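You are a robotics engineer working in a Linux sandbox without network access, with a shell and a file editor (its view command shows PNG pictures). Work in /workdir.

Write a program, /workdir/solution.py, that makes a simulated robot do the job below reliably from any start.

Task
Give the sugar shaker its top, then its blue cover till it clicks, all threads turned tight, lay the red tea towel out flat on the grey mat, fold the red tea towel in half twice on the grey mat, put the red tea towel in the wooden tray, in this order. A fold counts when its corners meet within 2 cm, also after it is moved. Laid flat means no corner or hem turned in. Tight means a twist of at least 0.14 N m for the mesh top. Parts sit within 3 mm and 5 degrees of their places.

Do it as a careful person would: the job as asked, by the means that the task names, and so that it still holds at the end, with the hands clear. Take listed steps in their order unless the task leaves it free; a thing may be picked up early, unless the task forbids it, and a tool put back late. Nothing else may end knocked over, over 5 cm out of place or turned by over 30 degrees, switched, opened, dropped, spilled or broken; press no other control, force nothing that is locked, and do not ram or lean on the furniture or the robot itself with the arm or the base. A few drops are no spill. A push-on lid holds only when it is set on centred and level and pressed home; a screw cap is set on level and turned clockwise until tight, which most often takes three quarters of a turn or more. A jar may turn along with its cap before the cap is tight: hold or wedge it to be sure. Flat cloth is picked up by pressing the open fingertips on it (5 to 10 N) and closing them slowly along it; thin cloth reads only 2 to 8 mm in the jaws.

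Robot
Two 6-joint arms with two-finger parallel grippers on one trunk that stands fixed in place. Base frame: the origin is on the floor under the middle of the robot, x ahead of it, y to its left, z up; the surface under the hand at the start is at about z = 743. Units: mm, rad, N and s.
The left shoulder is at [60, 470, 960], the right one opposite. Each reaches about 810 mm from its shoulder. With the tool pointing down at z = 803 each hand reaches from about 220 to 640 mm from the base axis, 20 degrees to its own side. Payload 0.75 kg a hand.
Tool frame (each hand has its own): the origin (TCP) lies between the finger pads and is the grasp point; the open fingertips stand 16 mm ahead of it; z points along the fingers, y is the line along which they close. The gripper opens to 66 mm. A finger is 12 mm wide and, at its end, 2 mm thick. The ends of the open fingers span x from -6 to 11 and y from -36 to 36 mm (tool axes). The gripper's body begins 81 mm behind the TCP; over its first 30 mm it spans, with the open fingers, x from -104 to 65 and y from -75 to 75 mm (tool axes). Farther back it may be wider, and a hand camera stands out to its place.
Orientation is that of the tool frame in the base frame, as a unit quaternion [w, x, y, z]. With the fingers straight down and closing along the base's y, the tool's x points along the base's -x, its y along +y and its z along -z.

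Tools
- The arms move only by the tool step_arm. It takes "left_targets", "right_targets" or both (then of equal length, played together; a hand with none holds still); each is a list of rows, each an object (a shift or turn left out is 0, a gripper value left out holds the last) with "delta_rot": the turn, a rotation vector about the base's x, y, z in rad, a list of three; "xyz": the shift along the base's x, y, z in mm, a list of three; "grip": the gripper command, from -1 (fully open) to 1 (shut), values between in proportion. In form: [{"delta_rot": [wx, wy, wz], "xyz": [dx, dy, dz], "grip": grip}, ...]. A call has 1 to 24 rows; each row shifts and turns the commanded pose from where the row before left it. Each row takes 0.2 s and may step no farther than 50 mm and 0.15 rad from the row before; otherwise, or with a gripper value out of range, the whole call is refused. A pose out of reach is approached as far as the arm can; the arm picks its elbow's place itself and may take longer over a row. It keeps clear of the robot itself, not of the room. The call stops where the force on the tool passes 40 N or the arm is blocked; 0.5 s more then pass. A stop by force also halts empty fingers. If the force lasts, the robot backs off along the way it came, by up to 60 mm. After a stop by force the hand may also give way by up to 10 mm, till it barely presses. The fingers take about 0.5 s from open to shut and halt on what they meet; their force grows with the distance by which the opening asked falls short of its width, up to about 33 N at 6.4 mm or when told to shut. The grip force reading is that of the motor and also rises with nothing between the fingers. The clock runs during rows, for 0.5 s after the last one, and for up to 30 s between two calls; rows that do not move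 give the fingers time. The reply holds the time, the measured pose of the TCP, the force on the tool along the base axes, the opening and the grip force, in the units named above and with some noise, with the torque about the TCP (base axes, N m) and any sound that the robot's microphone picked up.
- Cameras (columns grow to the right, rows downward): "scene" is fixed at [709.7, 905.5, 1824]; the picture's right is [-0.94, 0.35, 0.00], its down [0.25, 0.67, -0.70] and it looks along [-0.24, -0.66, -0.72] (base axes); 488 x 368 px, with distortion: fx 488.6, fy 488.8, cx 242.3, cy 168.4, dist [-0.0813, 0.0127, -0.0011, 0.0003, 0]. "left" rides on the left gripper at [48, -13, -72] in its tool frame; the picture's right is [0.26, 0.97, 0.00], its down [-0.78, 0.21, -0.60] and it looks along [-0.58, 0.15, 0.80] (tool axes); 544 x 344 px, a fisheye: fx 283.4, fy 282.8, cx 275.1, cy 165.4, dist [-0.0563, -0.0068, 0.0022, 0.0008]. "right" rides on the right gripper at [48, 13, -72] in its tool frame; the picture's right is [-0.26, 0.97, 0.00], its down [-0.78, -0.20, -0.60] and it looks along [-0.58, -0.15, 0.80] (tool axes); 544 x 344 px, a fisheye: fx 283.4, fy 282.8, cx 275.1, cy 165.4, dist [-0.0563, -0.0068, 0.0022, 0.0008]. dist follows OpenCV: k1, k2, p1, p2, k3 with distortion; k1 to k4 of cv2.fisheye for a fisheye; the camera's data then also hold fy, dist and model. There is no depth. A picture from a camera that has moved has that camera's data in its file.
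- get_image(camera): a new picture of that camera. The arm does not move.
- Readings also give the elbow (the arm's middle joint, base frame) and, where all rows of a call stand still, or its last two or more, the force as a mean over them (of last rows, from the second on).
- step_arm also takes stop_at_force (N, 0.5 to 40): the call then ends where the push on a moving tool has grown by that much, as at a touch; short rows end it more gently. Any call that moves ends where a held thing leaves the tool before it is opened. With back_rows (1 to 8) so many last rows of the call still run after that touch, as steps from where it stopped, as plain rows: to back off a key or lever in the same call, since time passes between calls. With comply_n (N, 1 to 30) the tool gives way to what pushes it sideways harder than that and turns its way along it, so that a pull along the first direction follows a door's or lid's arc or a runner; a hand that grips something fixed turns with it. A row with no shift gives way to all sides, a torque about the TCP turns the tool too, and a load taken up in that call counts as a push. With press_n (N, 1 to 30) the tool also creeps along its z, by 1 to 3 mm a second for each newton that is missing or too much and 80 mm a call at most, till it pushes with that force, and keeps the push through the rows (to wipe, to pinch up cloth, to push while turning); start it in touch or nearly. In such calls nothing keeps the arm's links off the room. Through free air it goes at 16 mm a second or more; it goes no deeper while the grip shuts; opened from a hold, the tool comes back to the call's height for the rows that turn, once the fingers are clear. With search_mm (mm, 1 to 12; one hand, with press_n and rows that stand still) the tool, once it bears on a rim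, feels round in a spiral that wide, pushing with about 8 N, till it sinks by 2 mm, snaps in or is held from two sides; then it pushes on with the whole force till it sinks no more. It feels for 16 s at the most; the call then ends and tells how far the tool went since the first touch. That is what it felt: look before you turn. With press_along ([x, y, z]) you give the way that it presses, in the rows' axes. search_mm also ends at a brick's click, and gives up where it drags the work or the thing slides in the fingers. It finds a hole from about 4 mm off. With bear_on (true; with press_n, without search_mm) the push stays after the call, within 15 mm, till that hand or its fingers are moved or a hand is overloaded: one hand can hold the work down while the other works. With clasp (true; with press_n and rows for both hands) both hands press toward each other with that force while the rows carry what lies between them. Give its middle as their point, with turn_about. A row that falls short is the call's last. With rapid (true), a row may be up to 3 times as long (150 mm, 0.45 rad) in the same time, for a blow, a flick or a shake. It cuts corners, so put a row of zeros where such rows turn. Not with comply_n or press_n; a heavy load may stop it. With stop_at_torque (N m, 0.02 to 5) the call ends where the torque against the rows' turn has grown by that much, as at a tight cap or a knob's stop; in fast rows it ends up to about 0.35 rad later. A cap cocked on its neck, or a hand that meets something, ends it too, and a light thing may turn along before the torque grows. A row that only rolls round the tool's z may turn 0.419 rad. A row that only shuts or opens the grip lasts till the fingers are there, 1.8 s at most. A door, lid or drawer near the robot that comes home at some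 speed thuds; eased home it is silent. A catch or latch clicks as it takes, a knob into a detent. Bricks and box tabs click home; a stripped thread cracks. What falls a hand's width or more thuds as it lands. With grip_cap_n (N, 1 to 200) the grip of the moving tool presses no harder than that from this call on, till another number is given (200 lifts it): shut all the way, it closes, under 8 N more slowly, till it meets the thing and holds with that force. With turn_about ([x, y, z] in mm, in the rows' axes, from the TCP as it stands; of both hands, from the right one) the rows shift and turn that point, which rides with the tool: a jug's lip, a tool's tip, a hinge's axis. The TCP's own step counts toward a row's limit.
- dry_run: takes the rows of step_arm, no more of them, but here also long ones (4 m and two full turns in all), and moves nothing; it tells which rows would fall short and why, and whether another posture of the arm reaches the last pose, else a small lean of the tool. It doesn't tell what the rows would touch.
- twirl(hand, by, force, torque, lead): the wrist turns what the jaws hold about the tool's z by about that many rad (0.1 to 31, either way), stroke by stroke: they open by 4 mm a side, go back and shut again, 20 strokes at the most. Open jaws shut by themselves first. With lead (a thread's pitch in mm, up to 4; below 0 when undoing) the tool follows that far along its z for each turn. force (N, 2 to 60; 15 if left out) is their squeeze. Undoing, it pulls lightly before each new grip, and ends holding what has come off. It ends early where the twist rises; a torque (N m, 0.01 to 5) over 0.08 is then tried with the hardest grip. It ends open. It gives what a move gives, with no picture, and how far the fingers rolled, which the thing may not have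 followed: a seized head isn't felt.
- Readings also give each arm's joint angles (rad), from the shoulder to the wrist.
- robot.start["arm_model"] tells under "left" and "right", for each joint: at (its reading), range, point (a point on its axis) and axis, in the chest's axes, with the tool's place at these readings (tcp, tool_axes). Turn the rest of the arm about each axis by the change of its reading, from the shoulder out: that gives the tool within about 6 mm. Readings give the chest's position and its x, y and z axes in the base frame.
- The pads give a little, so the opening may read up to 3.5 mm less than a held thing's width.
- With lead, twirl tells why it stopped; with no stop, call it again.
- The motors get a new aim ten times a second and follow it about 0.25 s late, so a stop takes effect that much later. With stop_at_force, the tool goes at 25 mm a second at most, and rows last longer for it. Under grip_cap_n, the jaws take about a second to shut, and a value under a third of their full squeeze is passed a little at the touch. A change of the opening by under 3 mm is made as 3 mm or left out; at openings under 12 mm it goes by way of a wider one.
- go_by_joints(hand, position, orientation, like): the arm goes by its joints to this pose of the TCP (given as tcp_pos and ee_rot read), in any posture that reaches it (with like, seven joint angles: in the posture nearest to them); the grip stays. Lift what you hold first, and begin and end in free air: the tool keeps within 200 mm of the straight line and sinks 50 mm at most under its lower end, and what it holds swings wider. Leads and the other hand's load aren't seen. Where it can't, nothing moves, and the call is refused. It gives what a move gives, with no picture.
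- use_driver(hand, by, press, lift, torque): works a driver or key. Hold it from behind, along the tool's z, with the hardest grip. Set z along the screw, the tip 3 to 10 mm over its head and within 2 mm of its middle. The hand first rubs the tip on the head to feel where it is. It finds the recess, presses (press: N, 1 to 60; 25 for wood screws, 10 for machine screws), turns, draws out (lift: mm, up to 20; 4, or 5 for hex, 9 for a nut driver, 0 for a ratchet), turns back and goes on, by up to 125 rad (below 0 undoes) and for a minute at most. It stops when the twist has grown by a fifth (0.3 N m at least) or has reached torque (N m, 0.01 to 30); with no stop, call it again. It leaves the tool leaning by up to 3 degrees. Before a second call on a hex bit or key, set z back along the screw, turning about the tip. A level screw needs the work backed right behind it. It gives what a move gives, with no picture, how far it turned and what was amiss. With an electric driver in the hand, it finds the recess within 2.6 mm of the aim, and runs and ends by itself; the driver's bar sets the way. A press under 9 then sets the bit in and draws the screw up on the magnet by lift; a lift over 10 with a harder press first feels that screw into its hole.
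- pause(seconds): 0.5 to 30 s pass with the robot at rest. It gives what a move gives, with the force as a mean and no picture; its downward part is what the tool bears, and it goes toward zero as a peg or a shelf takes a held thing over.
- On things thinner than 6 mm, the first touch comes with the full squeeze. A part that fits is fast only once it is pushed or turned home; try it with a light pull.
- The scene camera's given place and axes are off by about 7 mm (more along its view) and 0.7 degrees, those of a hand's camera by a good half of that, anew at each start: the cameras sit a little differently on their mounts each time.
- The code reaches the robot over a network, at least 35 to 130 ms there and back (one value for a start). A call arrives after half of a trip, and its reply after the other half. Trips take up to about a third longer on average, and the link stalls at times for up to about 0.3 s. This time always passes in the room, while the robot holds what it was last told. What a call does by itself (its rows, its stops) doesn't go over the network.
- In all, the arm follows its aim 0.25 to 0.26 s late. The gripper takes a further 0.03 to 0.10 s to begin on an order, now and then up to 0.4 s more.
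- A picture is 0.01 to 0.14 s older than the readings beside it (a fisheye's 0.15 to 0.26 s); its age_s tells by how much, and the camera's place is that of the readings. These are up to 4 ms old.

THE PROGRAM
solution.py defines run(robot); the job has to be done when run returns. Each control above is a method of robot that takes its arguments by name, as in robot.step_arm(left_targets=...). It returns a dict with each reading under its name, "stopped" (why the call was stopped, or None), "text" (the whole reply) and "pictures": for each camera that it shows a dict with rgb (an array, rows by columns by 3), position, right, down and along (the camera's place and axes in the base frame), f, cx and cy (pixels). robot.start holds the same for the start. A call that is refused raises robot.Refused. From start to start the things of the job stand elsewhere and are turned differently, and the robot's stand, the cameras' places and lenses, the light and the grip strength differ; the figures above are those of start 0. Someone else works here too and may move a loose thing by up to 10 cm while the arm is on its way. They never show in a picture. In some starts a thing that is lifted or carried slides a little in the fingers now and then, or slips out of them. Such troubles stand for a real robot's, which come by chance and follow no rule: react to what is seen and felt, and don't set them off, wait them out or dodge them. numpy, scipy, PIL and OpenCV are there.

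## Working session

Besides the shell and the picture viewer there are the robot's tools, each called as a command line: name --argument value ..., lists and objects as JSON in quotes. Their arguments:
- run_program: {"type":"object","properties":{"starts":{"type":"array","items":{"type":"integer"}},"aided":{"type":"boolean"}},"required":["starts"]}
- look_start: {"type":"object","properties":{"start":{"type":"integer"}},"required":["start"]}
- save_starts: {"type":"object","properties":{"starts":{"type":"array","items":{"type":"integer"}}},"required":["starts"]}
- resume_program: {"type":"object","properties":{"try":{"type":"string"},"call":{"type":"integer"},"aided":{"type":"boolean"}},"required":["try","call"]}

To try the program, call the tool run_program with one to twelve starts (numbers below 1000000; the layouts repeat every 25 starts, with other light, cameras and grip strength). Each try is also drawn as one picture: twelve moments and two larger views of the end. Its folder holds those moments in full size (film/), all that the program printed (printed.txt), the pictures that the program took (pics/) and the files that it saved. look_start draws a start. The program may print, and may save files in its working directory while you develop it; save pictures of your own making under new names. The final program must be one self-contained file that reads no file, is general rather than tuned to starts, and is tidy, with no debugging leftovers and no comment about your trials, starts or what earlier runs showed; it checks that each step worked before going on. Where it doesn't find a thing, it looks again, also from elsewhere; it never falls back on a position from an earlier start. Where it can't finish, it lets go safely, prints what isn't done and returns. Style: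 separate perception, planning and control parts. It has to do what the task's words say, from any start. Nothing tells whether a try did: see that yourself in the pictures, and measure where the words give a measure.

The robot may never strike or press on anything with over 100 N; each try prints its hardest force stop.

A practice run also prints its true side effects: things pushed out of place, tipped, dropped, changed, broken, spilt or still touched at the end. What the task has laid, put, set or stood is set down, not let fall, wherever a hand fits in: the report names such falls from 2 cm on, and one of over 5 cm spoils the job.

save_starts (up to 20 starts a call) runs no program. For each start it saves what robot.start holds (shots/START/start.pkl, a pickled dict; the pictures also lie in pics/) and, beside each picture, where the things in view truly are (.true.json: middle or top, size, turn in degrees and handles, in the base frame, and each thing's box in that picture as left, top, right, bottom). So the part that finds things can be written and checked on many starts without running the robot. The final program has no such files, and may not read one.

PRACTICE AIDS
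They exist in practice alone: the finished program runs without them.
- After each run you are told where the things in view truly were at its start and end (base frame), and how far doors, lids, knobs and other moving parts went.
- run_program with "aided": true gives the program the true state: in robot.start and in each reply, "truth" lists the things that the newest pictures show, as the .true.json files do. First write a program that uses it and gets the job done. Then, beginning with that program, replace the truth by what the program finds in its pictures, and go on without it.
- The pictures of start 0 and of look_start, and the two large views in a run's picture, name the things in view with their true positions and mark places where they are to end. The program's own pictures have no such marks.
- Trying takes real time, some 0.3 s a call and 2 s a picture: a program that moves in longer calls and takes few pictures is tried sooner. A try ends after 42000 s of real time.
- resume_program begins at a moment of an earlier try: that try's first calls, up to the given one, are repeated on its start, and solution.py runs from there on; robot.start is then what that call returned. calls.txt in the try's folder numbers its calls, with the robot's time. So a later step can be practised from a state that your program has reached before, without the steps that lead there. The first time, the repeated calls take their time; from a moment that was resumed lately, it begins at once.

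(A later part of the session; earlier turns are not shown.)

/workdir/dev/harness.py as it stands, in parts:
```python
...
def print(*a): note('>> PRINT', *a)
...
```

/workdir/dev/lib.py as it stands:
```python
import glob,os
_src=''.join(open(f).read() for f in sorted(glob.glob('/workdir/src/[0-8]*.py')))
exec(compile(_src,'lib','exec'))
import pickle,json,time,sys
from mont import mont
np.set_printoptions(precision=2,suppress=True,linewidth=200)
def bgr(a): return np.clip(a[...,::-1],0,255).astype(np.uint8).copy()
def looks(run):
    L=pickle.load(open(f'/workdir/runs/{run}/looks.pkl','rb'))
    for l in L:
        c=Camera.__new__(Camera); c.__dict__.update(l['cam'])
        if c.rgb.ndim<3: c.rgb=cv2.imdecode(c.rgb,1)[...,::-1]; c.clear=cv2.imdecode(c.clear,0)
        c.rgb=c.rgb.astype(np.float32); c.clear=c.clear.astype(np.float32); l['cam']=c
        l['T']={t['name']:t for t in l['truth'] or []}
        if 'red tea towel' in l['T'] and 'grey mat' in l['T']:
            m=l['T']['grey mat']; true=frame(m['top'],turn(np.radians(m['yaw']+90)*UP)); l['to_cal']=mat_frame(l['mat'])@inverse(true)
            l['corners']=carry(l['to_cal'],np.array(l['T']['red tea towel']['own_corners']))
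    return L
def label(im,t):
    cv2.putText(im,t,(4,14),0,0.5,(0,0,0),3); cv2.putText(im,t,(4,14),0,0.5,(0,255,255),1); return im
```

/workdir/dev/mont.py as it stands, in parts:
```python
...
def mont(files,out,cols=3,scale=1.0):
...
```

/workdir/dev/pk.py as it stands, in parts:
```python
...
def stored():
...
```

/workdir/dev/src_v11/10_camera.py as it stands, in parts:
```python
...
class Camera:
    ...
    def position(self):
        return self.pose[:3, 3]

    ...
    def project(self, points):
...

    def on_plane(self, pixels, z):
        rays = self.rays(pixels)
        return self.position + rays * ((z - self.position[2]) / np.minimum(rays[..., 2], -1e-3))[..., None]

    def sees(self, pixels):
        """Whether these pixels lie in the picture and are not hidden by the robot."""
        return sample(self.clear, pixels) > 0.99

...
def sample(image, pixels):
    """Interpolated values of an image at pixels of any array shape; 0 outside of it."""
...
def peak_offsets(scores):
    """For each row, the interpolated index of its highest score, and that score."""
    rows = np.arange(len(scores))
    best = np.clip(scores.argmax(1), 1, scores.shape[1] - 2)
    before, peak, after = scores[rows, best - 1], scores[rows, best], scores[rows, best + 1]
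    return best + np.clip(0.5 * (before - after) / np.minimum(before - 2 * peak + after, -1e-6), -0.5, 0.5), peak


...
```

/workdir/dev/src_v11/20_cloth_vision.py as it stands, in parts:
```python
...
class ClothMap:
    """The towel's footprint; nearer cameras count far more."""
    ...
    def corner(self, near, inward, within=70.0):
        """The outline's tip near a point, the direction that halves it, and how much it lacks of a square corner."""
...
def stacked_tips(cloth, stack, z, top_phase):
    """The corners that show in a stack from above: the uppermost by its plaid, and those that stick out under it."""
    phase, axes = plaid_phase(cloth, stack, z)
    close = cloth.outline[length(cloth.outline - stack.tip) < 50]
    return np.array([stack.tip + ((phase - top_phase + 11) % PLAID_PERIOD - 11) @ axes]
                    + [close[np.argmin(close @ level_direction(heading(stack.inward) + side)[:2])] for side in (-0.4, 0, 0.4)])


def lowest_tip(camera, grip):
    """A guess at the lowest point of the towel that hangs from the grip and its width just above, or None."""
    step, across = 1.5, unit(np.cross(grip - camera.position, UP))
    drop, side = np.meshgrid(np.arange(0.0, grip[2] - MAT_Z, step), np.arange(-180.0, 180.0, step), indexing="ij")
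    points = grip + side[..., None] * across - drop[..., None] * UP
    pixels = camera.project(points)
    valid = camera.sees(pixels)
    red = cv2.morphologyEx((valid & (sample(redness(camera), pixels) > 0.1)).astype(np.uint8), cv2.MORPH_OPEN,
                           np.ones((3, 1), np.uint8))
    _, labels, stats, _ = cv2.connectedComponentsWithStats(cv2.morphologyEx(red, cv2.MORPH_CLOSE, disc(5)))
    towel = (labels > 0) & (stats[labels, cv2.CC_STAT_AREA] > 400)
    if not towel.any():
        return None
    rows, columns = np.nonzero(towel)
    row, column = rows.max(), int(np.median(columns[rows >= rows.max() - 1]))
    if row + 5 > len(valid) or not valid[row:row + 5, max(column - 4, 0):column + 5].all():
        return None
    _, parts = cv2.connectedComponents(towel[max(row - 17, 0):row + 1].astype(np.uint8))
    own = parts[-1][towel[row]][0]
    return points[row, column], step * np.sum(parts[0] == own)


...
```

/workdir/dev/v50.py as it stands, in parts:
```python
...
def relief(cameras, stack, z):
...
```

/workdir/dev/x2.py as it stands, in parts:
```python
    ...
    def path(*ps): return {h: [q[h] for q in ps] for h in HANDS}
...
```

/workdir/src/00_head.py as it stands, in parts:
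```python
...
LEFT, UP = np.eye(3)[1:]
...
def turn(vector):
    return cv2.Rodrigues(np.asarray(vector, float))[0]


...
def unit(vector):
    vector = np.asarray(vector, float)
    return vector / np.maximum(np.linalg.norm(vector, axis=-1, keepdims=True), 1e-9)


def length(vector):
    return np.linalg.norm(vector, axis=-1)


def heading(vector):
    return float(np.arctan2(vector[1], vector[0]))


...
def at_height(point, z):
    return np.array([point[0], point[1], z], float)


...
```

View /workdir/view/a.png

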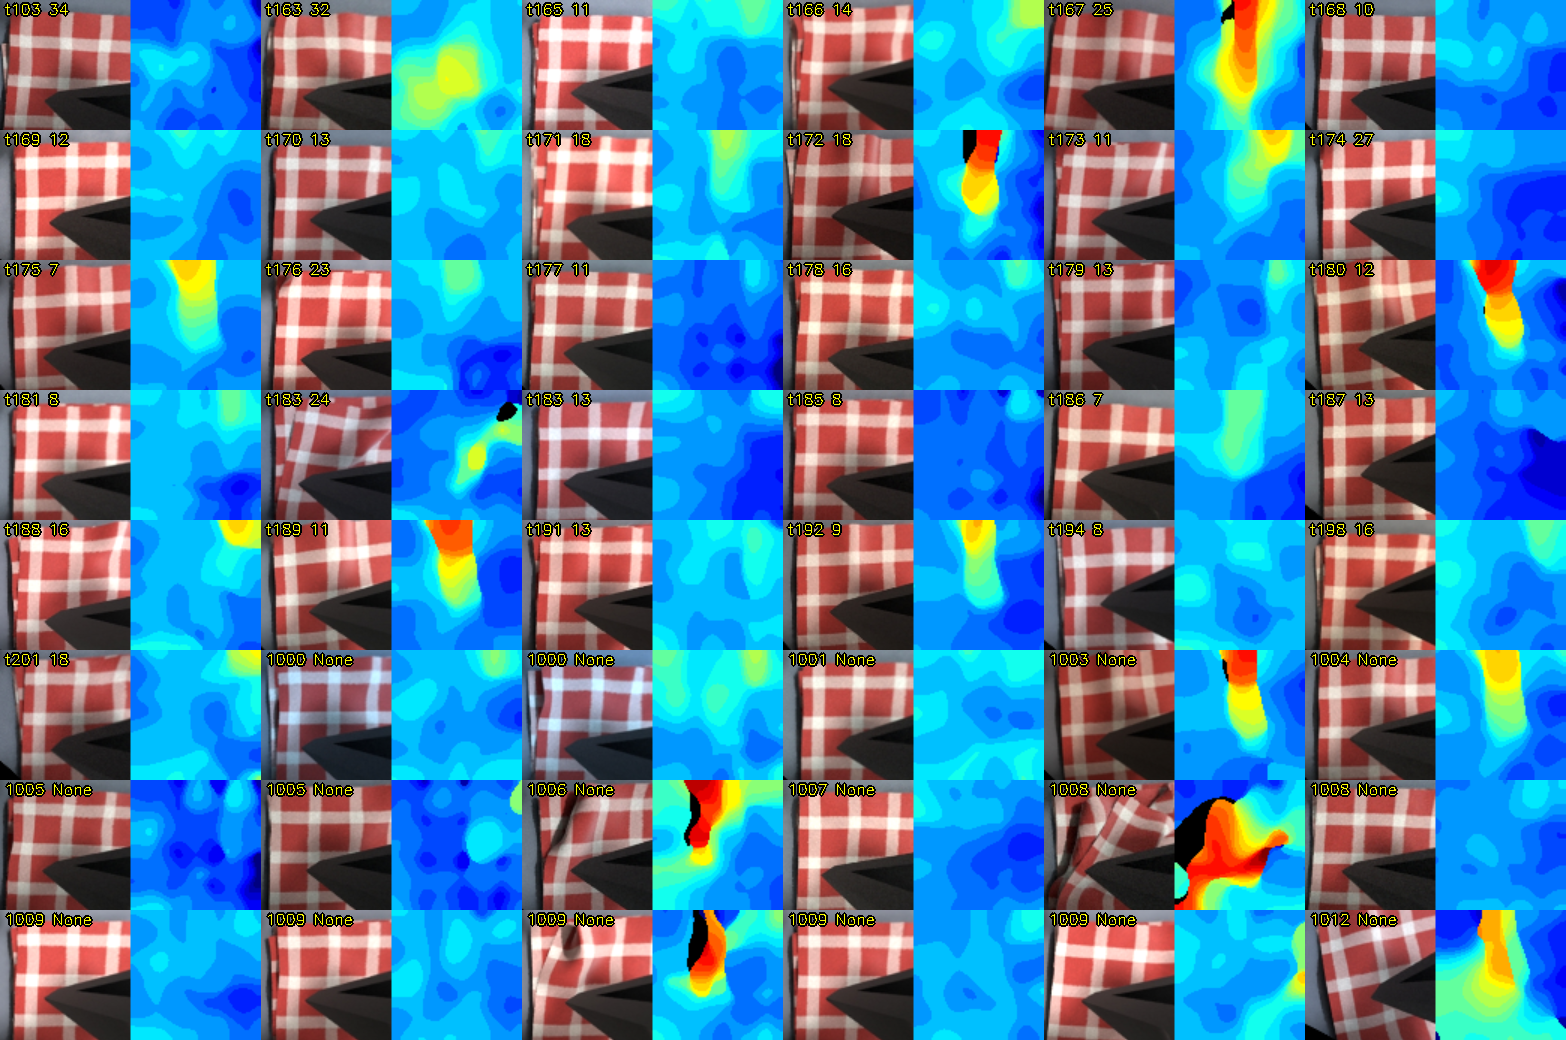

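```bash
cd /workdir/dev && cat > foldstat.py <<'E'
import re,glob,sys,numpy as np
rows=[]
for r in sys.argv[1:]:
  for f in sorted(glob.glob(f'/workdir/runs/{r}_*/log.txt')):
    cur=None;last=None
    for l in open(f):
        if '>>' not in l: continue
        m=re.search(r'TRUE (\[\[.*?\]\])',l); c=np.array(eval(m.group(1))) if m else None
        if 'SURVEY miss' in l: last=c
        if 'FLAT' in l:
            m0=last.mean(0); order=[int(np.argmax((last-m0)[:,:2]@d)) for d in ([-1,-1],[1,-1],[1,1],[-1,1])]
            cur=[order,f.split('/')[3][:3]+'_'+f.split('start')[1].split('/')[0]]; rows.append(cur)
        elif cur is not None:
            o=cur[0]
            if 'STRIP' in l: cur.append('R'+str((c[o[0]]-c[o[1]])[:2].tolist()).replace(' ','')+' L'+str((c[o[3]]-c[o[2]])[:2].tolist()).replace(' ',''))
            elif 'SURVEY  ' in l: cur.append('| '+' '.join(str((c[k]-c[o[3]])[:2].tolist()).replace(' ','') for k in o[:3])+' s'+l.split('spread ')[1].strip())
            elif 'GAP' in l: cur.append('g'+re.search(r'GAP (\d+)',l).group(1))
            elif 'Setback' in l: cur.append('X '+l.split('Setback: ')[1].strip()[-14:]); cur=None
            elif 'DONE' in l: cur.append('DONE')
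for r in sorted(rows,key=lambda r:(r[0],r[1])): print(''.join(map(str,r[0])),*r[1:])
E
python3 foldstat.py 063 064 065 066 067 068 069
```

```text
0123 063_139 R[-7,-2] L[-3,-2] | [12,-8] [-4,-67] [2,3] s70.2 | [17,3] [63,-31] [-3,0] s72.6 DONE
0123 063_140 R[-6,0] L[-2,2] | [12,1] [11,5] [1,-2] s12.4 | [3,8] [-1,9] [0,-1] s10.1 DONE
0123 063_141 R[-3,-4] L[-4,-3] | [12,-4] [11,-17] [3,4] s22.5 | [7,1] [9,1] [-3,1] s12.0 DONE
0123 063_145 R[-6,-3] L[-1,-2] | [14,-9] [14,-9] [-1,3] s18.7 | [22,3] [16,5] [-1,-2] s23.0 DONE
0123 063_147 R[-3,-6] L[1,-1] | [8,3] [5,-5] [-3,4] s12.1 | [8,0] [5,-1] [0,-5] s10.6 DONE
0123 063_149 R[-7,1] L[0,-2] | [6,11] [5,12] [1,2] s13.5 | [-4,1] [-5,1] [-1,-1] s9.0 X not lie square
0123 063_149 R[-60,28] L[-2,-2]
0123 064_152 R[-6,2] L[-5,0] | [5,-1] [7,0] [4,0] s7.6 | [0,-1] [-2,1] [0,0] s6.1 DONE
0123 064_154 R[-2,-1] L[-2,1] | [-2,-1] [-5,-19] [2,-2] s19.9 | [-4,-7] [14,-14] [0,-1] s20.2 DONE
0123 064_155 R[-5,3] L[-5,1] | [0,5] [-10,13] [5,-1] s20.9 | [-2,-12] [-15,-13] [2,2] s23.7 DONE
0123 064_160 R[-6,2] L[-4,2] | [-5,0] [-7,-13] [4,-3] s15.1 | [-2,-14] [-9,-13] [3,1] s17.9 DONE
0123 065_103 R[-8,-5] L[20,-8] | [14,-3] [9,-1] [-18,8] s33.9 g5 | [18,4] [4,3] [-10,-18] s36.0 g21 DONE
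0123 065_163 R[-4,-1] L[-19,0] | [31,-5] [30,-4] [19,1] s32.0 g22 | [18,4] [8,5] [3,0] s21.0 g18 DONE
0123 065_167 R[-6,-1] L[-3,1] | [13,-5] [12,-21] [4,0] s24.6 g13 | [11,3] [21,3] [0,0] s21.6 g15 DONE
0123 065_168 R[-3,-1] L[1,1] | [6,-3] [4,-3] [-2,-1] s10.4 g3 | [11,-5] [5,-4] [2,-5] s14.0 g7 DONE
0123 065_172 R[-5,0] L[-6,-3] | [11,-11] [11,-14] [5,3] s18.2 g20 | [20,-2] [12,-1] [-1,2] s23.6 g33 X rs do not meet
0123 066_174 R[-8,1] L[-18,-16] | [18,14] [18,18] [17,15] s26.7 g4 | [3,-4] [-4,-2] [0,-1] s10.3 g7 DONE
0123 066_175 R[-6,1] L[-3,3] | [3,-2] [3,-2] [1,-1] s7.0 g10 | [5,-8] [-3,-8] [0,-1] s11.7 g10 X ithin the tray
0123 066_180 R[-6,-2] L[-1,-1] | [0,-2] [-3,-9] [1,2] s11.7 g13 | [3,-8] [-5,-9] [0,-1] s10.7 g7 DONE
0123 066_182 R[-5,2] L[-3,0]
0123 066_183 R[-7,2] L[-4,4] | [7,-4] [8,-5] [3,-2] s12.8 g13
0123 069_186 R[-4,0] L[-2,2] | [4,0] [2,-1] [3,-2] s7.2 g5 | [4,-6] [-1,-4] [1,0] s10.0 g6 DONE
0123 069_187 R[-9,-9] L[-4,-5] | [8,7] [7,1] [3,5] s13.3 g3 | [5,-2] [-1,-2] [-3,0] s9.6 g10 DONE
0123 069_189 R[-5,-2] L[-6,-4] | [7,0] [9,-5] [5,4] s10.7 g12 | [0,-3] [-3,-1] [-2,2] s6.2 g5 DONE
0123 069_192 R[-6,-1] L[-7,0] | [7,-2] [7,-3] [6,0] s8.8 g4 | [4,-6] [1,-3] [0,2] s9.8 g6 DONE
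0123 069_194 R[-6,-1] L[-5,-3] | [5,-2] [2,-2] [5,3] s8.1 g9 | [8,-8] [3,-7] [-1,1] s13.3 g9 DONE
1032 063_142 R[-4,-4] L[4,-4] | [11,1] [8,2] [-3,5] s16.6 | [10,-2] [8,-3] [0,-4] s13.6 DONE
1032 063_143 R[-8,-1] L[0,0] | [6,7] [6,13] [-1,2] s14.5 | [7,-9] [0,-7] [1,-3] s14.5 DONE
1032 063_144 R[-8,2] L[-3,1] | [15,-9] [11,-3] [2,0] s18.5 | [18,7] [10,4] [2,0] s20.2 DONE
1032 063_146 R[-6,3] L[-1,2] | [5,-10] [4,-7] [2,-1] s12.7 | [21,-12] [18,-9] [1,0] s24.9 DONE
1032 063_148 R[-8,6] L[-3,1] | [9,-1] [4,10] [3,-1] s12.1 | [-4,5] [-9,3] [0,1] s10.3 DONE
1032 063_150 R[0,3] L[-3,2] | [1,-35] [1,11] [4,-1] s46.0 | [16,-16] [4,-20] [3,2] s25.6 DONE
1032 064_151 R[-27,22] L[-3,1]
1032 064_153 R[-4,-4] L[3,-2] | [-1,4] [-6,2] [-1,3] s11.7 | [3,-15] [4,-16] [0,-3] s18.3 DONE
1032 064_157 R[-2,-3] L[0,-1] | [-3,5] [-10,8] [1,2] s13.4 | [1,-12] [0,-15] [-1,0] s15.5 DONE
1032 064_158 R[-4,-1] L[-2,0] | [-2,5] [-5,8] [3,1] s10.7 | [-4,-7] [-6,-9] [-1,0] s11.2 DONE
1032 064_159 R[-6,0] L[-1,-1] | [-1,3] [-4,4] [3,1] s7.9 | [-2,-8] [-5,-9] [-1,1] s11.0 DONE
1032 064_162 R[-9,3] L[-2,-3] | [1,11] [-1,14] [3,4] s14.2 | [-10,-4] [-13,-6] [-3,0] s14.6 DONE
1032 065_165 R[-3,-4] L[2,1] | [6,-5] [-1,3] [-1,1] s11.4 g14 | [7,-2] [1,-4] [1,-2] s12.4 g10 DONE
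1032 065_166 R[-1,0] L[-2,2] | [7,-12] [-2,-2] [1,-1] s14.5 g16 | [17,-7] [11,-11] [0,-1] s19.1 g18 DONE
1032 065_169 R[-8,-1] L[-1,-1] | [9,4] [7,6] [2,0] s11.5 g4 | [-2,0] [-2,0] [0,-1] s8.2 g2 DONE
1032 065_170 R[-2,-1] L[-2,1] | [11,-3] [5,1] [1,1] s12.9 g10 | [7,4] [3,1] [0,-1] s10.0 g14 DONE
1032 065_171 R[-4,2] L[-2,3] | [5,-17] [0,-7] [2,-3] s18.2 g18 | [22,-16] [14,-16] [2,-1] s27.9 g8 DONE
1032 065_173 R[-10,2] L[-3,-2] | [7,-6] [6,2] [3,4] s11.2 g10 | [14,-3] [14,-3] [0,0] s15.2 g11 DONE
1032 066_176 R[-24,22] L[-5,0] | [-5,-13] [-1,-2] [5,0] s23.1 g5 | [16,-17] [5,-12] [0,1] s29.0 g14 DONE
1032 066_177 R[-3,-1] L[-2,0] | [2,3] [-5,8] [3,1] s11.4 g11 | [-2,-5] [-5,-8] [1,1] s11.0 g4 DONE
1032 066_178 R[0,3] L[-2,2] | [5,5] [-2,12] [4,-2] s16.0 g14 | [8,-10] [0,-13] [2,1] s15.0 g13 DONE
1032 066_179 R[-3,-1] L[-3,1] | [4,3] [-2,11] [4,0] s12.7 g12 | [9,-18] [-1,-20] [0,1] s21.4 g19 X rs do not meet
1032 066_179 R[-6,2] L[-2,0]
1032 066_181 R[-4,-1] L[-2,2] | [0,1] [-4,4] [2,-1] s8.4 g10 | [10,-13] [7,-15] [1,0] s16.7 g14 DONE
1032 066_183 R[-3,3] L[-4,4] | [3,-19] [-1,5] [4,-2] s24.4 g17 | [12,-2] [-6,-5] [1,2] s18.3 g18 X rs do not meet
1032 066_185 R[-5,-2] L[0,-1] | [0,4] [-3,7] [1,2] s7.9 g10 | [-5,-1] [-9,-2] [-1,0] s9.4 g9 DONE
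1032 069_188 R[-2,5] L[-2,4] | [5,-8] [-5,5] [2,-4] s16.4 g19 X rs do not meet
1032 069_191 R[0,2] L[-4,6] | [5,-4] [-2,6] [4,-5] s13.1 g13 | [16,-12] [7,-15] [5,1] s21.2 g20 X rs do not meet
1032 069_198 R[0,-1] L[3,-1] | [9,-7] [2,-4] [-2,2] s16.3 g20 X rs do not meet
1032 069_201 R[-8,4] L[-3,2] | [7,-14] [5,-2] [3,-1] s17.6 g11 | [20,-6] [12,-5] [0,0] s22.4 g20 X rs do not meet
```

```bash
cd /workdir/dev && cat > v51.py <<'E'
from pk import *
ims=[]
for p in stored():
    if p['run'].split('start')[1] not in sys.argv[1].split(',') or p['run']<'065': continue
    z=748+2*p['tray']; cl=ClothMap([p['cams'][2]],z+2); st=p['tips'][-1]; st=cl.corner(st.tip,st.inward)
    axes = turn((heading(st.inward) - np.pi / 4) * UP)[:, :2].T
    dp = np.mgrid[-15:60:0.4, -15:60:0.4].transpose(1,2,0)
    row=[]
    for c in p['cams'][::2]:
        im=bgr(sample(c.rgb,c.project(at_height(st.tip,z)+dp@axes))*1.2)
        if p['corners'] is not None and not row:
            for k,u in enumerate(((p['corners']-at_height(st.tip,z))@axes.T+15)/0.4): cv2.circle(im,tuple(u[::-1].round().astype(int)),2,(0,255,0),-1)
        row.append(im)
    ims.append(label(np.hstack(row),f"{p['run'][-4:]} {p['true'] and round(p['true'])} {'' if p['corners'] is None else (p['corners'][:,2]-743).round().astype(int)}"))
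mont(ims,'/workdir/view/a.png',4,1.0)
E
rm ../view/a.png; python3 v51.py 103,174,176,171,167,1000,186
```

```text
(no output)
```

View /workdir/view/a.png

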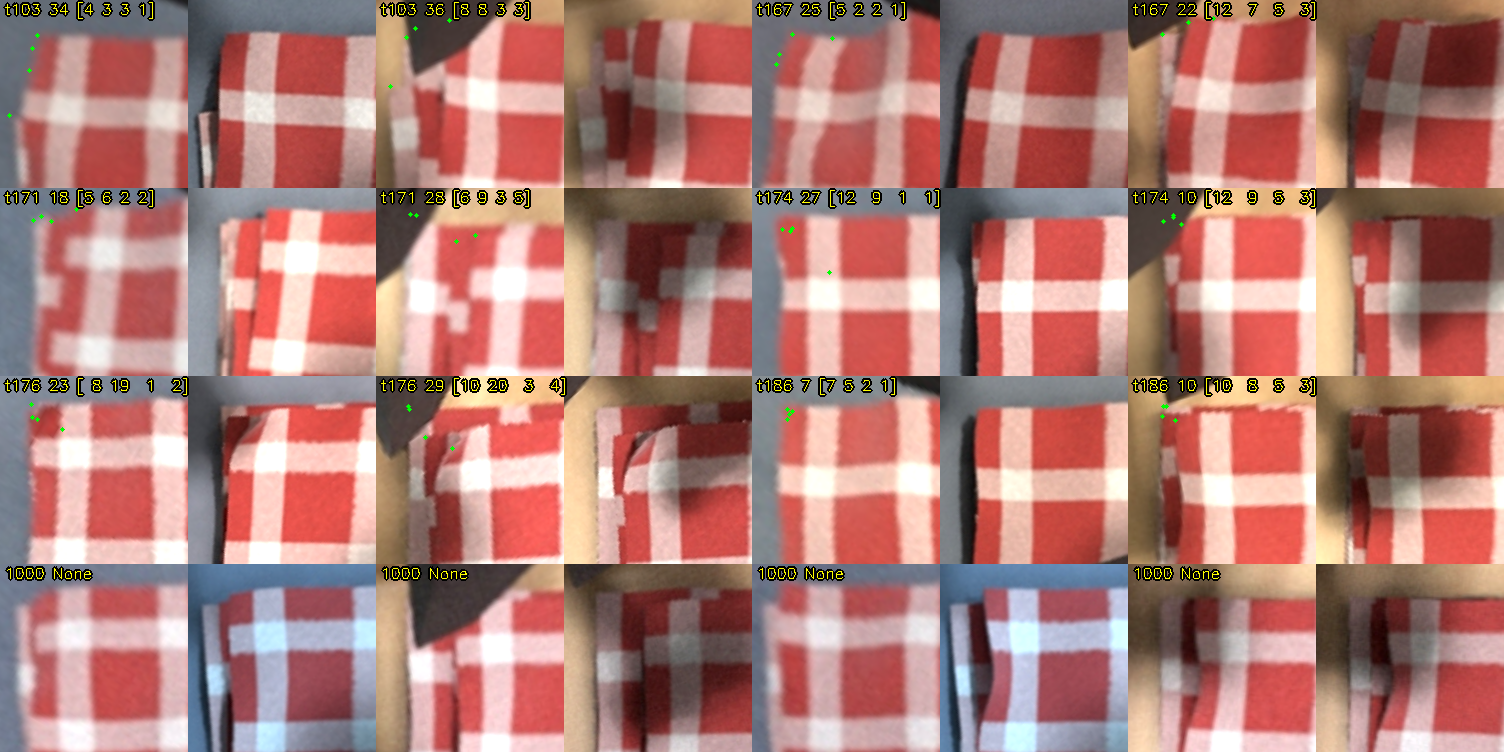

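```bash
cd /workdir && python3 - <<'E'
import sys; sys.path.insert(0,'dev'); from ed import sub
sub('src/20_cloth_vision.py','''def lowest_tip(camera, grip):''','''def relief(cameras, points):
    """How high the plaid lies over a raster of points: where its pictures from several places agree best."""
    def blurred(values, width):
        return cv2.GaussianBlur(values.astype(np.float32), (0, 0), width)

    shades = [blurred(np.log((camera.rgb[..., 0] + 10) / (camera.rgb[..., 1] + 10)), 0.7) for camera in cameras]
    heights, scores = np.arange(-6.0, 32.0), []
    for height in heights:
        views = []
        for camera, shade in zip(cameras, shades):
            pixels = camera.project(points + height * UP)
            values, valid = sample(shade, pixels), camera.sees(pixels)
            views.append(((values - blurred(values * valid, 3) / (blurred(valid, 3) + 1e-3)) * valid, valid))
        sums = np.sum([(blurred(one * two, 5), np.sqrt(blurred(one ** 2 * in_two, 5) * blurred(two ** 2 * in_one, 5)))
                       for (one, in_one), (two, in_two) in itertools.combinations(views, 2)], axis=0)
        scores.append((sums[0] / (sums[1] + 1e-4)).ravel())
    return heights[0] + peak_offsets(np.transpose(scores))[0].reshape(points.shape[:2])


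def lowest_tip(camera, grip):''')
sub('src/10_camera.py','''    def on_plane(self, pixels, z):
        rays = self.rays(pixels)
        return self.position + rays * ((z - self.position[2]) / np.minimum(rays[..., 2], -1e-3))[..., None]

''','')
E
cd dev; cat > v52.py <<'E'
from pk import *
ims=[];rows=[]
for p in stored():
    if p['run'][:3]<sys.argv[2] or p['tray']!=int(sys.argv[1]): continue
    tips=np.array([t.tip for t in p['tips']]); z=743+2*p['tray']
    hems=tips[1:3]-tips[3]; hems=hems[np.argsort(length(hems))]
    axes=np.pad(unit(hems),((0,0),(0,1)))
    dp=np.mgrid[0:125:1.5,0:125:1.5].transpose(1,2,0); pts=at_height(tips[3],z)+dp@axes
    H=relief(p['cams'],pts)
    cl=ClothMap([p['cams'][2]],z+7); st=cl.corner(p['tips'][3].tip,p['tips'][3].inward); f=stacked_tips(cl,st,z+9,p['phase']); g=length(f[:,None]-f).max()
    base=np.percentile(H[4:74,4:80],25)
    Z=lambda a,b:H[4:int(a/1.5),4:int(b/1.5)]-base
    rows.append((Z(105,75).max(),f"{p['run'][-4:]} true {p['true'] or 0:.0f} g{g:.0f} base {base:.1f} near {Z(25,25).max():.1f} hem {Z(105,30).max():.1f} all {Z(105,75).max():.1f} mean {Z(105,75).mean():.1f} thru {Z(90,75).max(1).min():.1f} len {length(hems).round()}"))
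    im=bgr(sample(p['cams'][2].rgb,p['cams'][2].project(pts+5*UP))*1.15)
    hm=cv2.applyColorMap(np.clip(H*10,0,255).astype(np.uint8),cv2.COLORMAP_JET)
    ims.append(label(cv2.resize(np.hstack([im,hm]),None,fx=1.3,fy=1.3),f"{p['run'][-4:]} {p['true'] and round(p['true'])}"))
for r in sorted(rows): print(r[1])
mont(ims,'/workdir/view/a.png',7,1.0)
E
rm ../view/a.png; python3 v52.py 0 065
```

```text
1009 true 0 g16 base 7.1 near 0.5 hem 1.5 all 1.5 mean 0.4 thru 0.5 len [143. 209.]
t170 true 13 g10 base 7.4 near 0.9 hem 1.7 all 1.7 mean 0.7 thru 0.6 len [145. 206.]
1008 true 0 g10 base 6.5 near 1.1 hem 1.2 all 2.0 mean 0.6 thru 0.4 len [136. 207.]
t188 true 16 g19 base 7.5 near 0.6 hem 1.2 all 2.0 mean 0.3 thru 0.6 len [136. 208.]
t181 true 8 g10 base 7.0 near 1.6 hem 1.6 all 2.1 mean 0.7 thru 0.7 len [146. 207.]
1009 true 0 g8 base 7.2 near 1.6 hem 1.6 all 2.2 mean 0.5 thru 0.3 len [139. 202.]
1009 true 0 g12 base 6.7 near 1.4 hem 2.2 all 2.2 mean 0.8 thru 0.9 len [141. 207.]
t179 true 13 g12 base 6.6 near 0.1 hem 1.7 all 2.3 mean 0.2 thru 0.2 len [139. 209.]
t191 true 13 g13 base 7.6 near 0.7 hem 1.4 all 2.3 mean 0.4 thru 0.3 len [140. 206.]
t185 true 8 g10 base 5.3 near 0.7 hem 1.3 all 2.5 mean 0.6 thru 0.8 len [141. 204.]
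t177 true 11 g11 base 4.8 near 1.9 hem 2.7 all 2.7 mean 0.8 thru 1.2 len [143. 204.]
t201 true 18 g11 base 7.0 near 1.4 hem 2.0 all 2.7 mean 0.7 thru 0.9 len [141. 205.]
1000 true 0 g28 base 7.1 near 1.8 hem 2.8 all 2.8 mean 0.7 thru 0.6 len [141. 204.]
1009 true 0 g20 base 6.9 near 1.5 hem 2.8 all 2.8 mean 1.0 thru 1.2 len [143. 207.]
t178 true 16 g11 base 6.6 near 2.3 hem 3.2 all 3.2 mean 0.9 thru 0.3 len [139. 208.]
t194 true 8 g9 base 7.2 near 0.6 hem 3.4 all 3.4 mean 0.7 thru 0.9 len [140. 212.]
t166 true 14 g18 base 7.4 near 2.5 hem 3.1 all 3.4 mean 0.8 thru 0.5 len [140. 201.]
t165 true 11 g14 base 6.8 near 3.8 hem 3.8 all 3.8 mean 1.0 thru 0.9 len [144. 208.]
t198 true 16 g22 base 6.4 near 3.1 hem 3.8 all 3.8 mean 1.2 thru 2.3 len [142. 208.]
t169 true 12 g4 base 6.4 near 1.8 hem 2.3 all 3.9 mean 1.5 thru 1.2 len [145. 205.]
1007 true 0 g7 base 5.5 near 4.0 hem 4.0 all 4.0 mean 1.4 thru 1.6 len [145. 213.]
t103 true 34 g5 base 5.6 near 0.3 hem 4.2 all 4.2 mean 1.7 thru 1.6 len [143. 200.]
1000 true 0 g12 base 7.4 near 4.3 hem 4.3 all 4.3 mean 1.5 thru 0.3 len [144. 205.]
1005 true 0 g17 base 4.7 near 2.1 hem 4.3 all 4.3 mean 1.0 thru 1.7 len [140. 206.]
t168 true 10 g2 base 5.2 near 3.1 hem 4.4 all 4.4 mean 2.0 thru 1.0 len [147. 212.]
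t174 true 27 g5 base 4.6 near 4.7 hem 4.7 all 4.7 mean 1.9 thru 2.0 len [144. 211.]
t183 true 13 g13 base 4.6 near 4.8 hem 4.8 all 4.8 mean 2.3 thru 2.2 len [146. 208.]
t187 true 13 g3 base 3.3 near 4.1 hem 4.1 all 4.9 mean 2.2 thru 2.4 len [145. 210.]
1005 true 0 g10 base 4.9 near 0.9 hem 2.2 all 4.9 mean 0.4 thru 1.6 len [139. 200.]
1001 true 0 g12 base 7.5 near 1.0 hem 2.0 all 5.3 mean 0.6 thru 0.7 len [140. 211.]
t176 true 23 g5 base 6.6 near 2.3 hem 2.3 all 5.9 mean 1.3 thru 1.0 len [139. 207.]
t186 true 7 g5 base 6.1 near 1.7 hem 3.4 all 6.4 mean 2.7 thru 1.0 len [145. 209.]
t171 true 18 g18 base 7.0 near 1.1 hem 1.9 all 6.9 mean 1.6 thru 1.3 len [139. 206.]
t173 true 11 g10 base 6.8 near 0.7 hem 0.9 all 7.0 mean 1.7 thru 1.7 len [144. 208.]
t163 true 32 g22 base 8.2 near -0.7 hem 6.3 all 7.6 mean 3.5 thru 1.1 len [143. 205.]
t183 true 24 g16 base 6.0 near 0.3 hem 1.3 all 10.2 mean 1.3 thru 0.4 len [136. 213.]
t175 true 7 g6 base 7.0 near 1.6 hem 2.6 all 10.4 mean 3.2 thru 1.9 len [145. 201.]
1004 true 0 g4 base 6.7 near 0.9 hem 1.7 all 10.7 mean 3.5 thru 3.1 len [145. 202.]
t192 true 9 g4 base 5.4 near 2.5 hem 3.3 all 12.3 mean 3.8 thru 1.7 len [143. 203.]
1012 true 0 g6 base 5.6 near -0.1 hem 13.9 all 13.9 mean 7.3 thru 9.5 len [141. 192.]
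t167 true 25 g17 base 7.5 near -0.3 hem 3.8 all 13.9 mean 5.0 thru 7.7 len [142. 203.]
t189 true 11 g15 base 5.7 near 2.7 hem 9.8 all 15.2 mean 5.9 thru 4.6 len [143. 199.]
1003 true 0 g8 base 6.8 near 0.9 hem 1.8 all 15.3 mean 4.6 thru 5.7 len [144. 200.]
t172 true 18 g21 base 6.5 near 2.3 hem 3.5 all 15.5 mean 4.9 thru 4.0 len [144. 200.]
t180 true 12 g12 base 6.2 near 1.9 hem 12.8 all 16.8 mean 5.4 thru 7.2 len [136. 193.]
1008 true 0 g33 base 8.9 near 6.2 hem 14.1 all 17.0 mean 7.7 thru -1.9 len [126. 193.]
1006 true 0 g9 base 6.7 near 5.7 hem 16.5 all 19.3 mean 6.1 thru 4.3 len [142. 207.]
1009 true 0 g33 base 6.9 near 0.8 hem 6.2 all 23.6 mean 5.4 thru 2.6 len [140. 206.]
```

```bash
cd /workdir/dev; python3 v52.py 1 065
```

```text
t201 true 22 g19 base 6.0 near 1.8 hem 1.8 all 2.7 mean 0.6 thru 0.2 len [144. 200.]
t173 true 15 g12 base 4.9 near 0.4 hem 3.0 all 3.0 mean 0.3 thru 0.9 len [141. 208.]
t166 true 19 g18 base 7.4 near 2.4 hem 2.5 all 3.3 mean 1.2 thru 1.0 len [145. 181.]
t185 true 9 g8 base 6.9 near 1.7 hem 3.5 all 3.5 mean 1.1 thru 0.9 len [144. 212.]
t174 true 10 g6 base 5.7 near 3.4 hem 3.5 all 3.5 mean 1.2 thru 1.6 len [141. 191.]
1009 true 0 g4 base 6.3 near 1.6 hem 2.4 all 3.6 mean 0.5 thru 0.5 len [131. 203.]
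t175 true 12 g11 base 4.8 near 1.2 hem 4.1 all 4.1 mean 0.9 thru 1.2 len [145. 209.]
t194 true 13 g9 base 4.4 near 2.1 hem 2.8 all 4.5 mean 1.1 thru 1.9 len [141. 203.]
t163 true 21 g18 base 5.1 near 1.9 hem 2.3 all 4.6 mean 0.9 thru 1.1 len [136. 207.]
1000 true 0 g24 base 4.7 near 1.1 hem 3.5 all 4.7 mean 0.9 thru 1.1 len [127. 196.]
t165 true 12 g7 base 4.9 near 4.7 hem 4.8 all 4.8 mean 0.9 thru 2.0 len [143. 207.]
1008 true 0 g15 base 7.2 near 4.2 hem 4.2 all 5.0 mean 2.3 thru 2.6 len [130. 213.]
1001 true 0 g5 base 4.9 near 1.2 hem 5.0 all 5.0 mean 0.4 thru 1.0 len [139. 209.]
t187 true 10 g10 base 5.7 near 4.9 hem 4.9 all 5.0 mean 1.4 thru 2.6 len [131. 206.]
t178 true 15 g13 base 6.4 near 4.2 hem 5.3 all 5.3 mean 1.7 thru 2.9 len [141. 211.]
t176 true 29 g14 base 4.9 near 2.4 hem 3.4 all 5.3 mean 1.1 thru -0.1 len [147. 188.]
t191 true 21 g20 base 8.1 near 5.6 hem 5.6 all 5.6 mean 1.0 thru 1.6 len [127. 197.]
t169 true 8 g2 base 3.6 near 3.9 hem 5.3 all 5.8 mean 2.2 thru 3.0 len [142. 210.]
t171 true 28 g23 base 5.4 near 2.2 hem 2.3 all 6.0 mean 0.8 thru 2.0 len [142. 202.]
t172 true 24 g22 base 7.0 near 3.0 hem 3.3 all 6.1 mean 1.4 thru 1.7 len [138. 210.]
t170 true 10 g12 base 5.6 near 2.9 hem 5.0 all 6.3 mean 1.1 thru 1.6 len [141. 209.]
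1009 true 0 g16 base 5.6 near 6.6 hem 7.0 all 7.0 mean 2.1 thru 2.6 len [136. 208.]
t179 true 21 g19 base 6.5 near 1.5 hem 2.2 all 7.0 mean 0.5 thru 1.2 len [151. 210.]
1007 true 0 g4 base 4.0 near 7.2 hem 7.2 all 7.2 mean 1.1 thru 1.8 len [143. 205.]
t186 true 10 g6 base 8.9 near 3.1 hem 4.0 all 7.4 mean 1.3 thru 1.0 len [142. 209.]
t177 true 11 g10 base 6.8 near 6.9 hem 7.4 all 7.4 mean 2.8 thru 2.9 len [144. 212.]
1004 true 0 g5 base 5.4 near 3.7 hem 4.6 all 7.5 mean 2.7 thru 2.5 len [145. 211.]
t183 true 18 g17 base 7.4 near 2.5 hem 2.9 all 7.6 mean 2.0 thru 1.2 len [141. 211.]
1000 true 0 g11 base 6.1 near 8.1 hem 8.1 all 8.1 mean 2.6 thru 2.7 len [143. 209.]
1005 true 0 g2 base 7.5 near 8.8 hem 8.8 all 8.8 mean 1.0 thru 2.2 len [140. 211.]
1003 true 0 g3 base 5.4 near 5.3 hem 6.9 all 9.5 mean 2.9 thru 1.9 len [119. 213.]
t181 true 17 g14 base 6.2 near 6.7 hem 6.7 all 9.6 mean 1.0 thru 0.6 len [111. 215.]
t192 true 10 g6 base 5.4 near 5.2 hem 5.7 all 10.5 mean 3.6 thru 3.3 len [147. 208.]
t180 true 11 g7 base 6.8 near 9.6 hem 10.0 all 10.6 mean 4.3 thru 1.4 len [156. 190.]
t168 true 14 g13 base 6.1 near 9.3 hem 10.8 all 10.8 mean 3.3 thru 3.6 len [131. 214.]
1012 true 0 g8 base 7.4 near 4.6 hem 11.3 all 11.3 mean 5.8 thru 6.2 len [141. 194.]
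1006 true 0 g7 base 6.7 near 6.5 hem 15.6 all 15.7 mean 5.7 thru 5.8 len [137. 207.]
t167 true 22 g18 base 7.6 near 7.1 hem 9.2 all 15.9 mean 6.6 thru 3.6 len [124. 209.]
t189 true 6 g6 base 3.6 near 16.0 hem 16.0 all 16.0 mean 2.7 thru 2.8 len [134. 211.]
t103 true 36 g25 base 6.3 near 4.3 hem 18.2 all 18.2 mean 2.4 thru 1.3 len [116. 216.]
```

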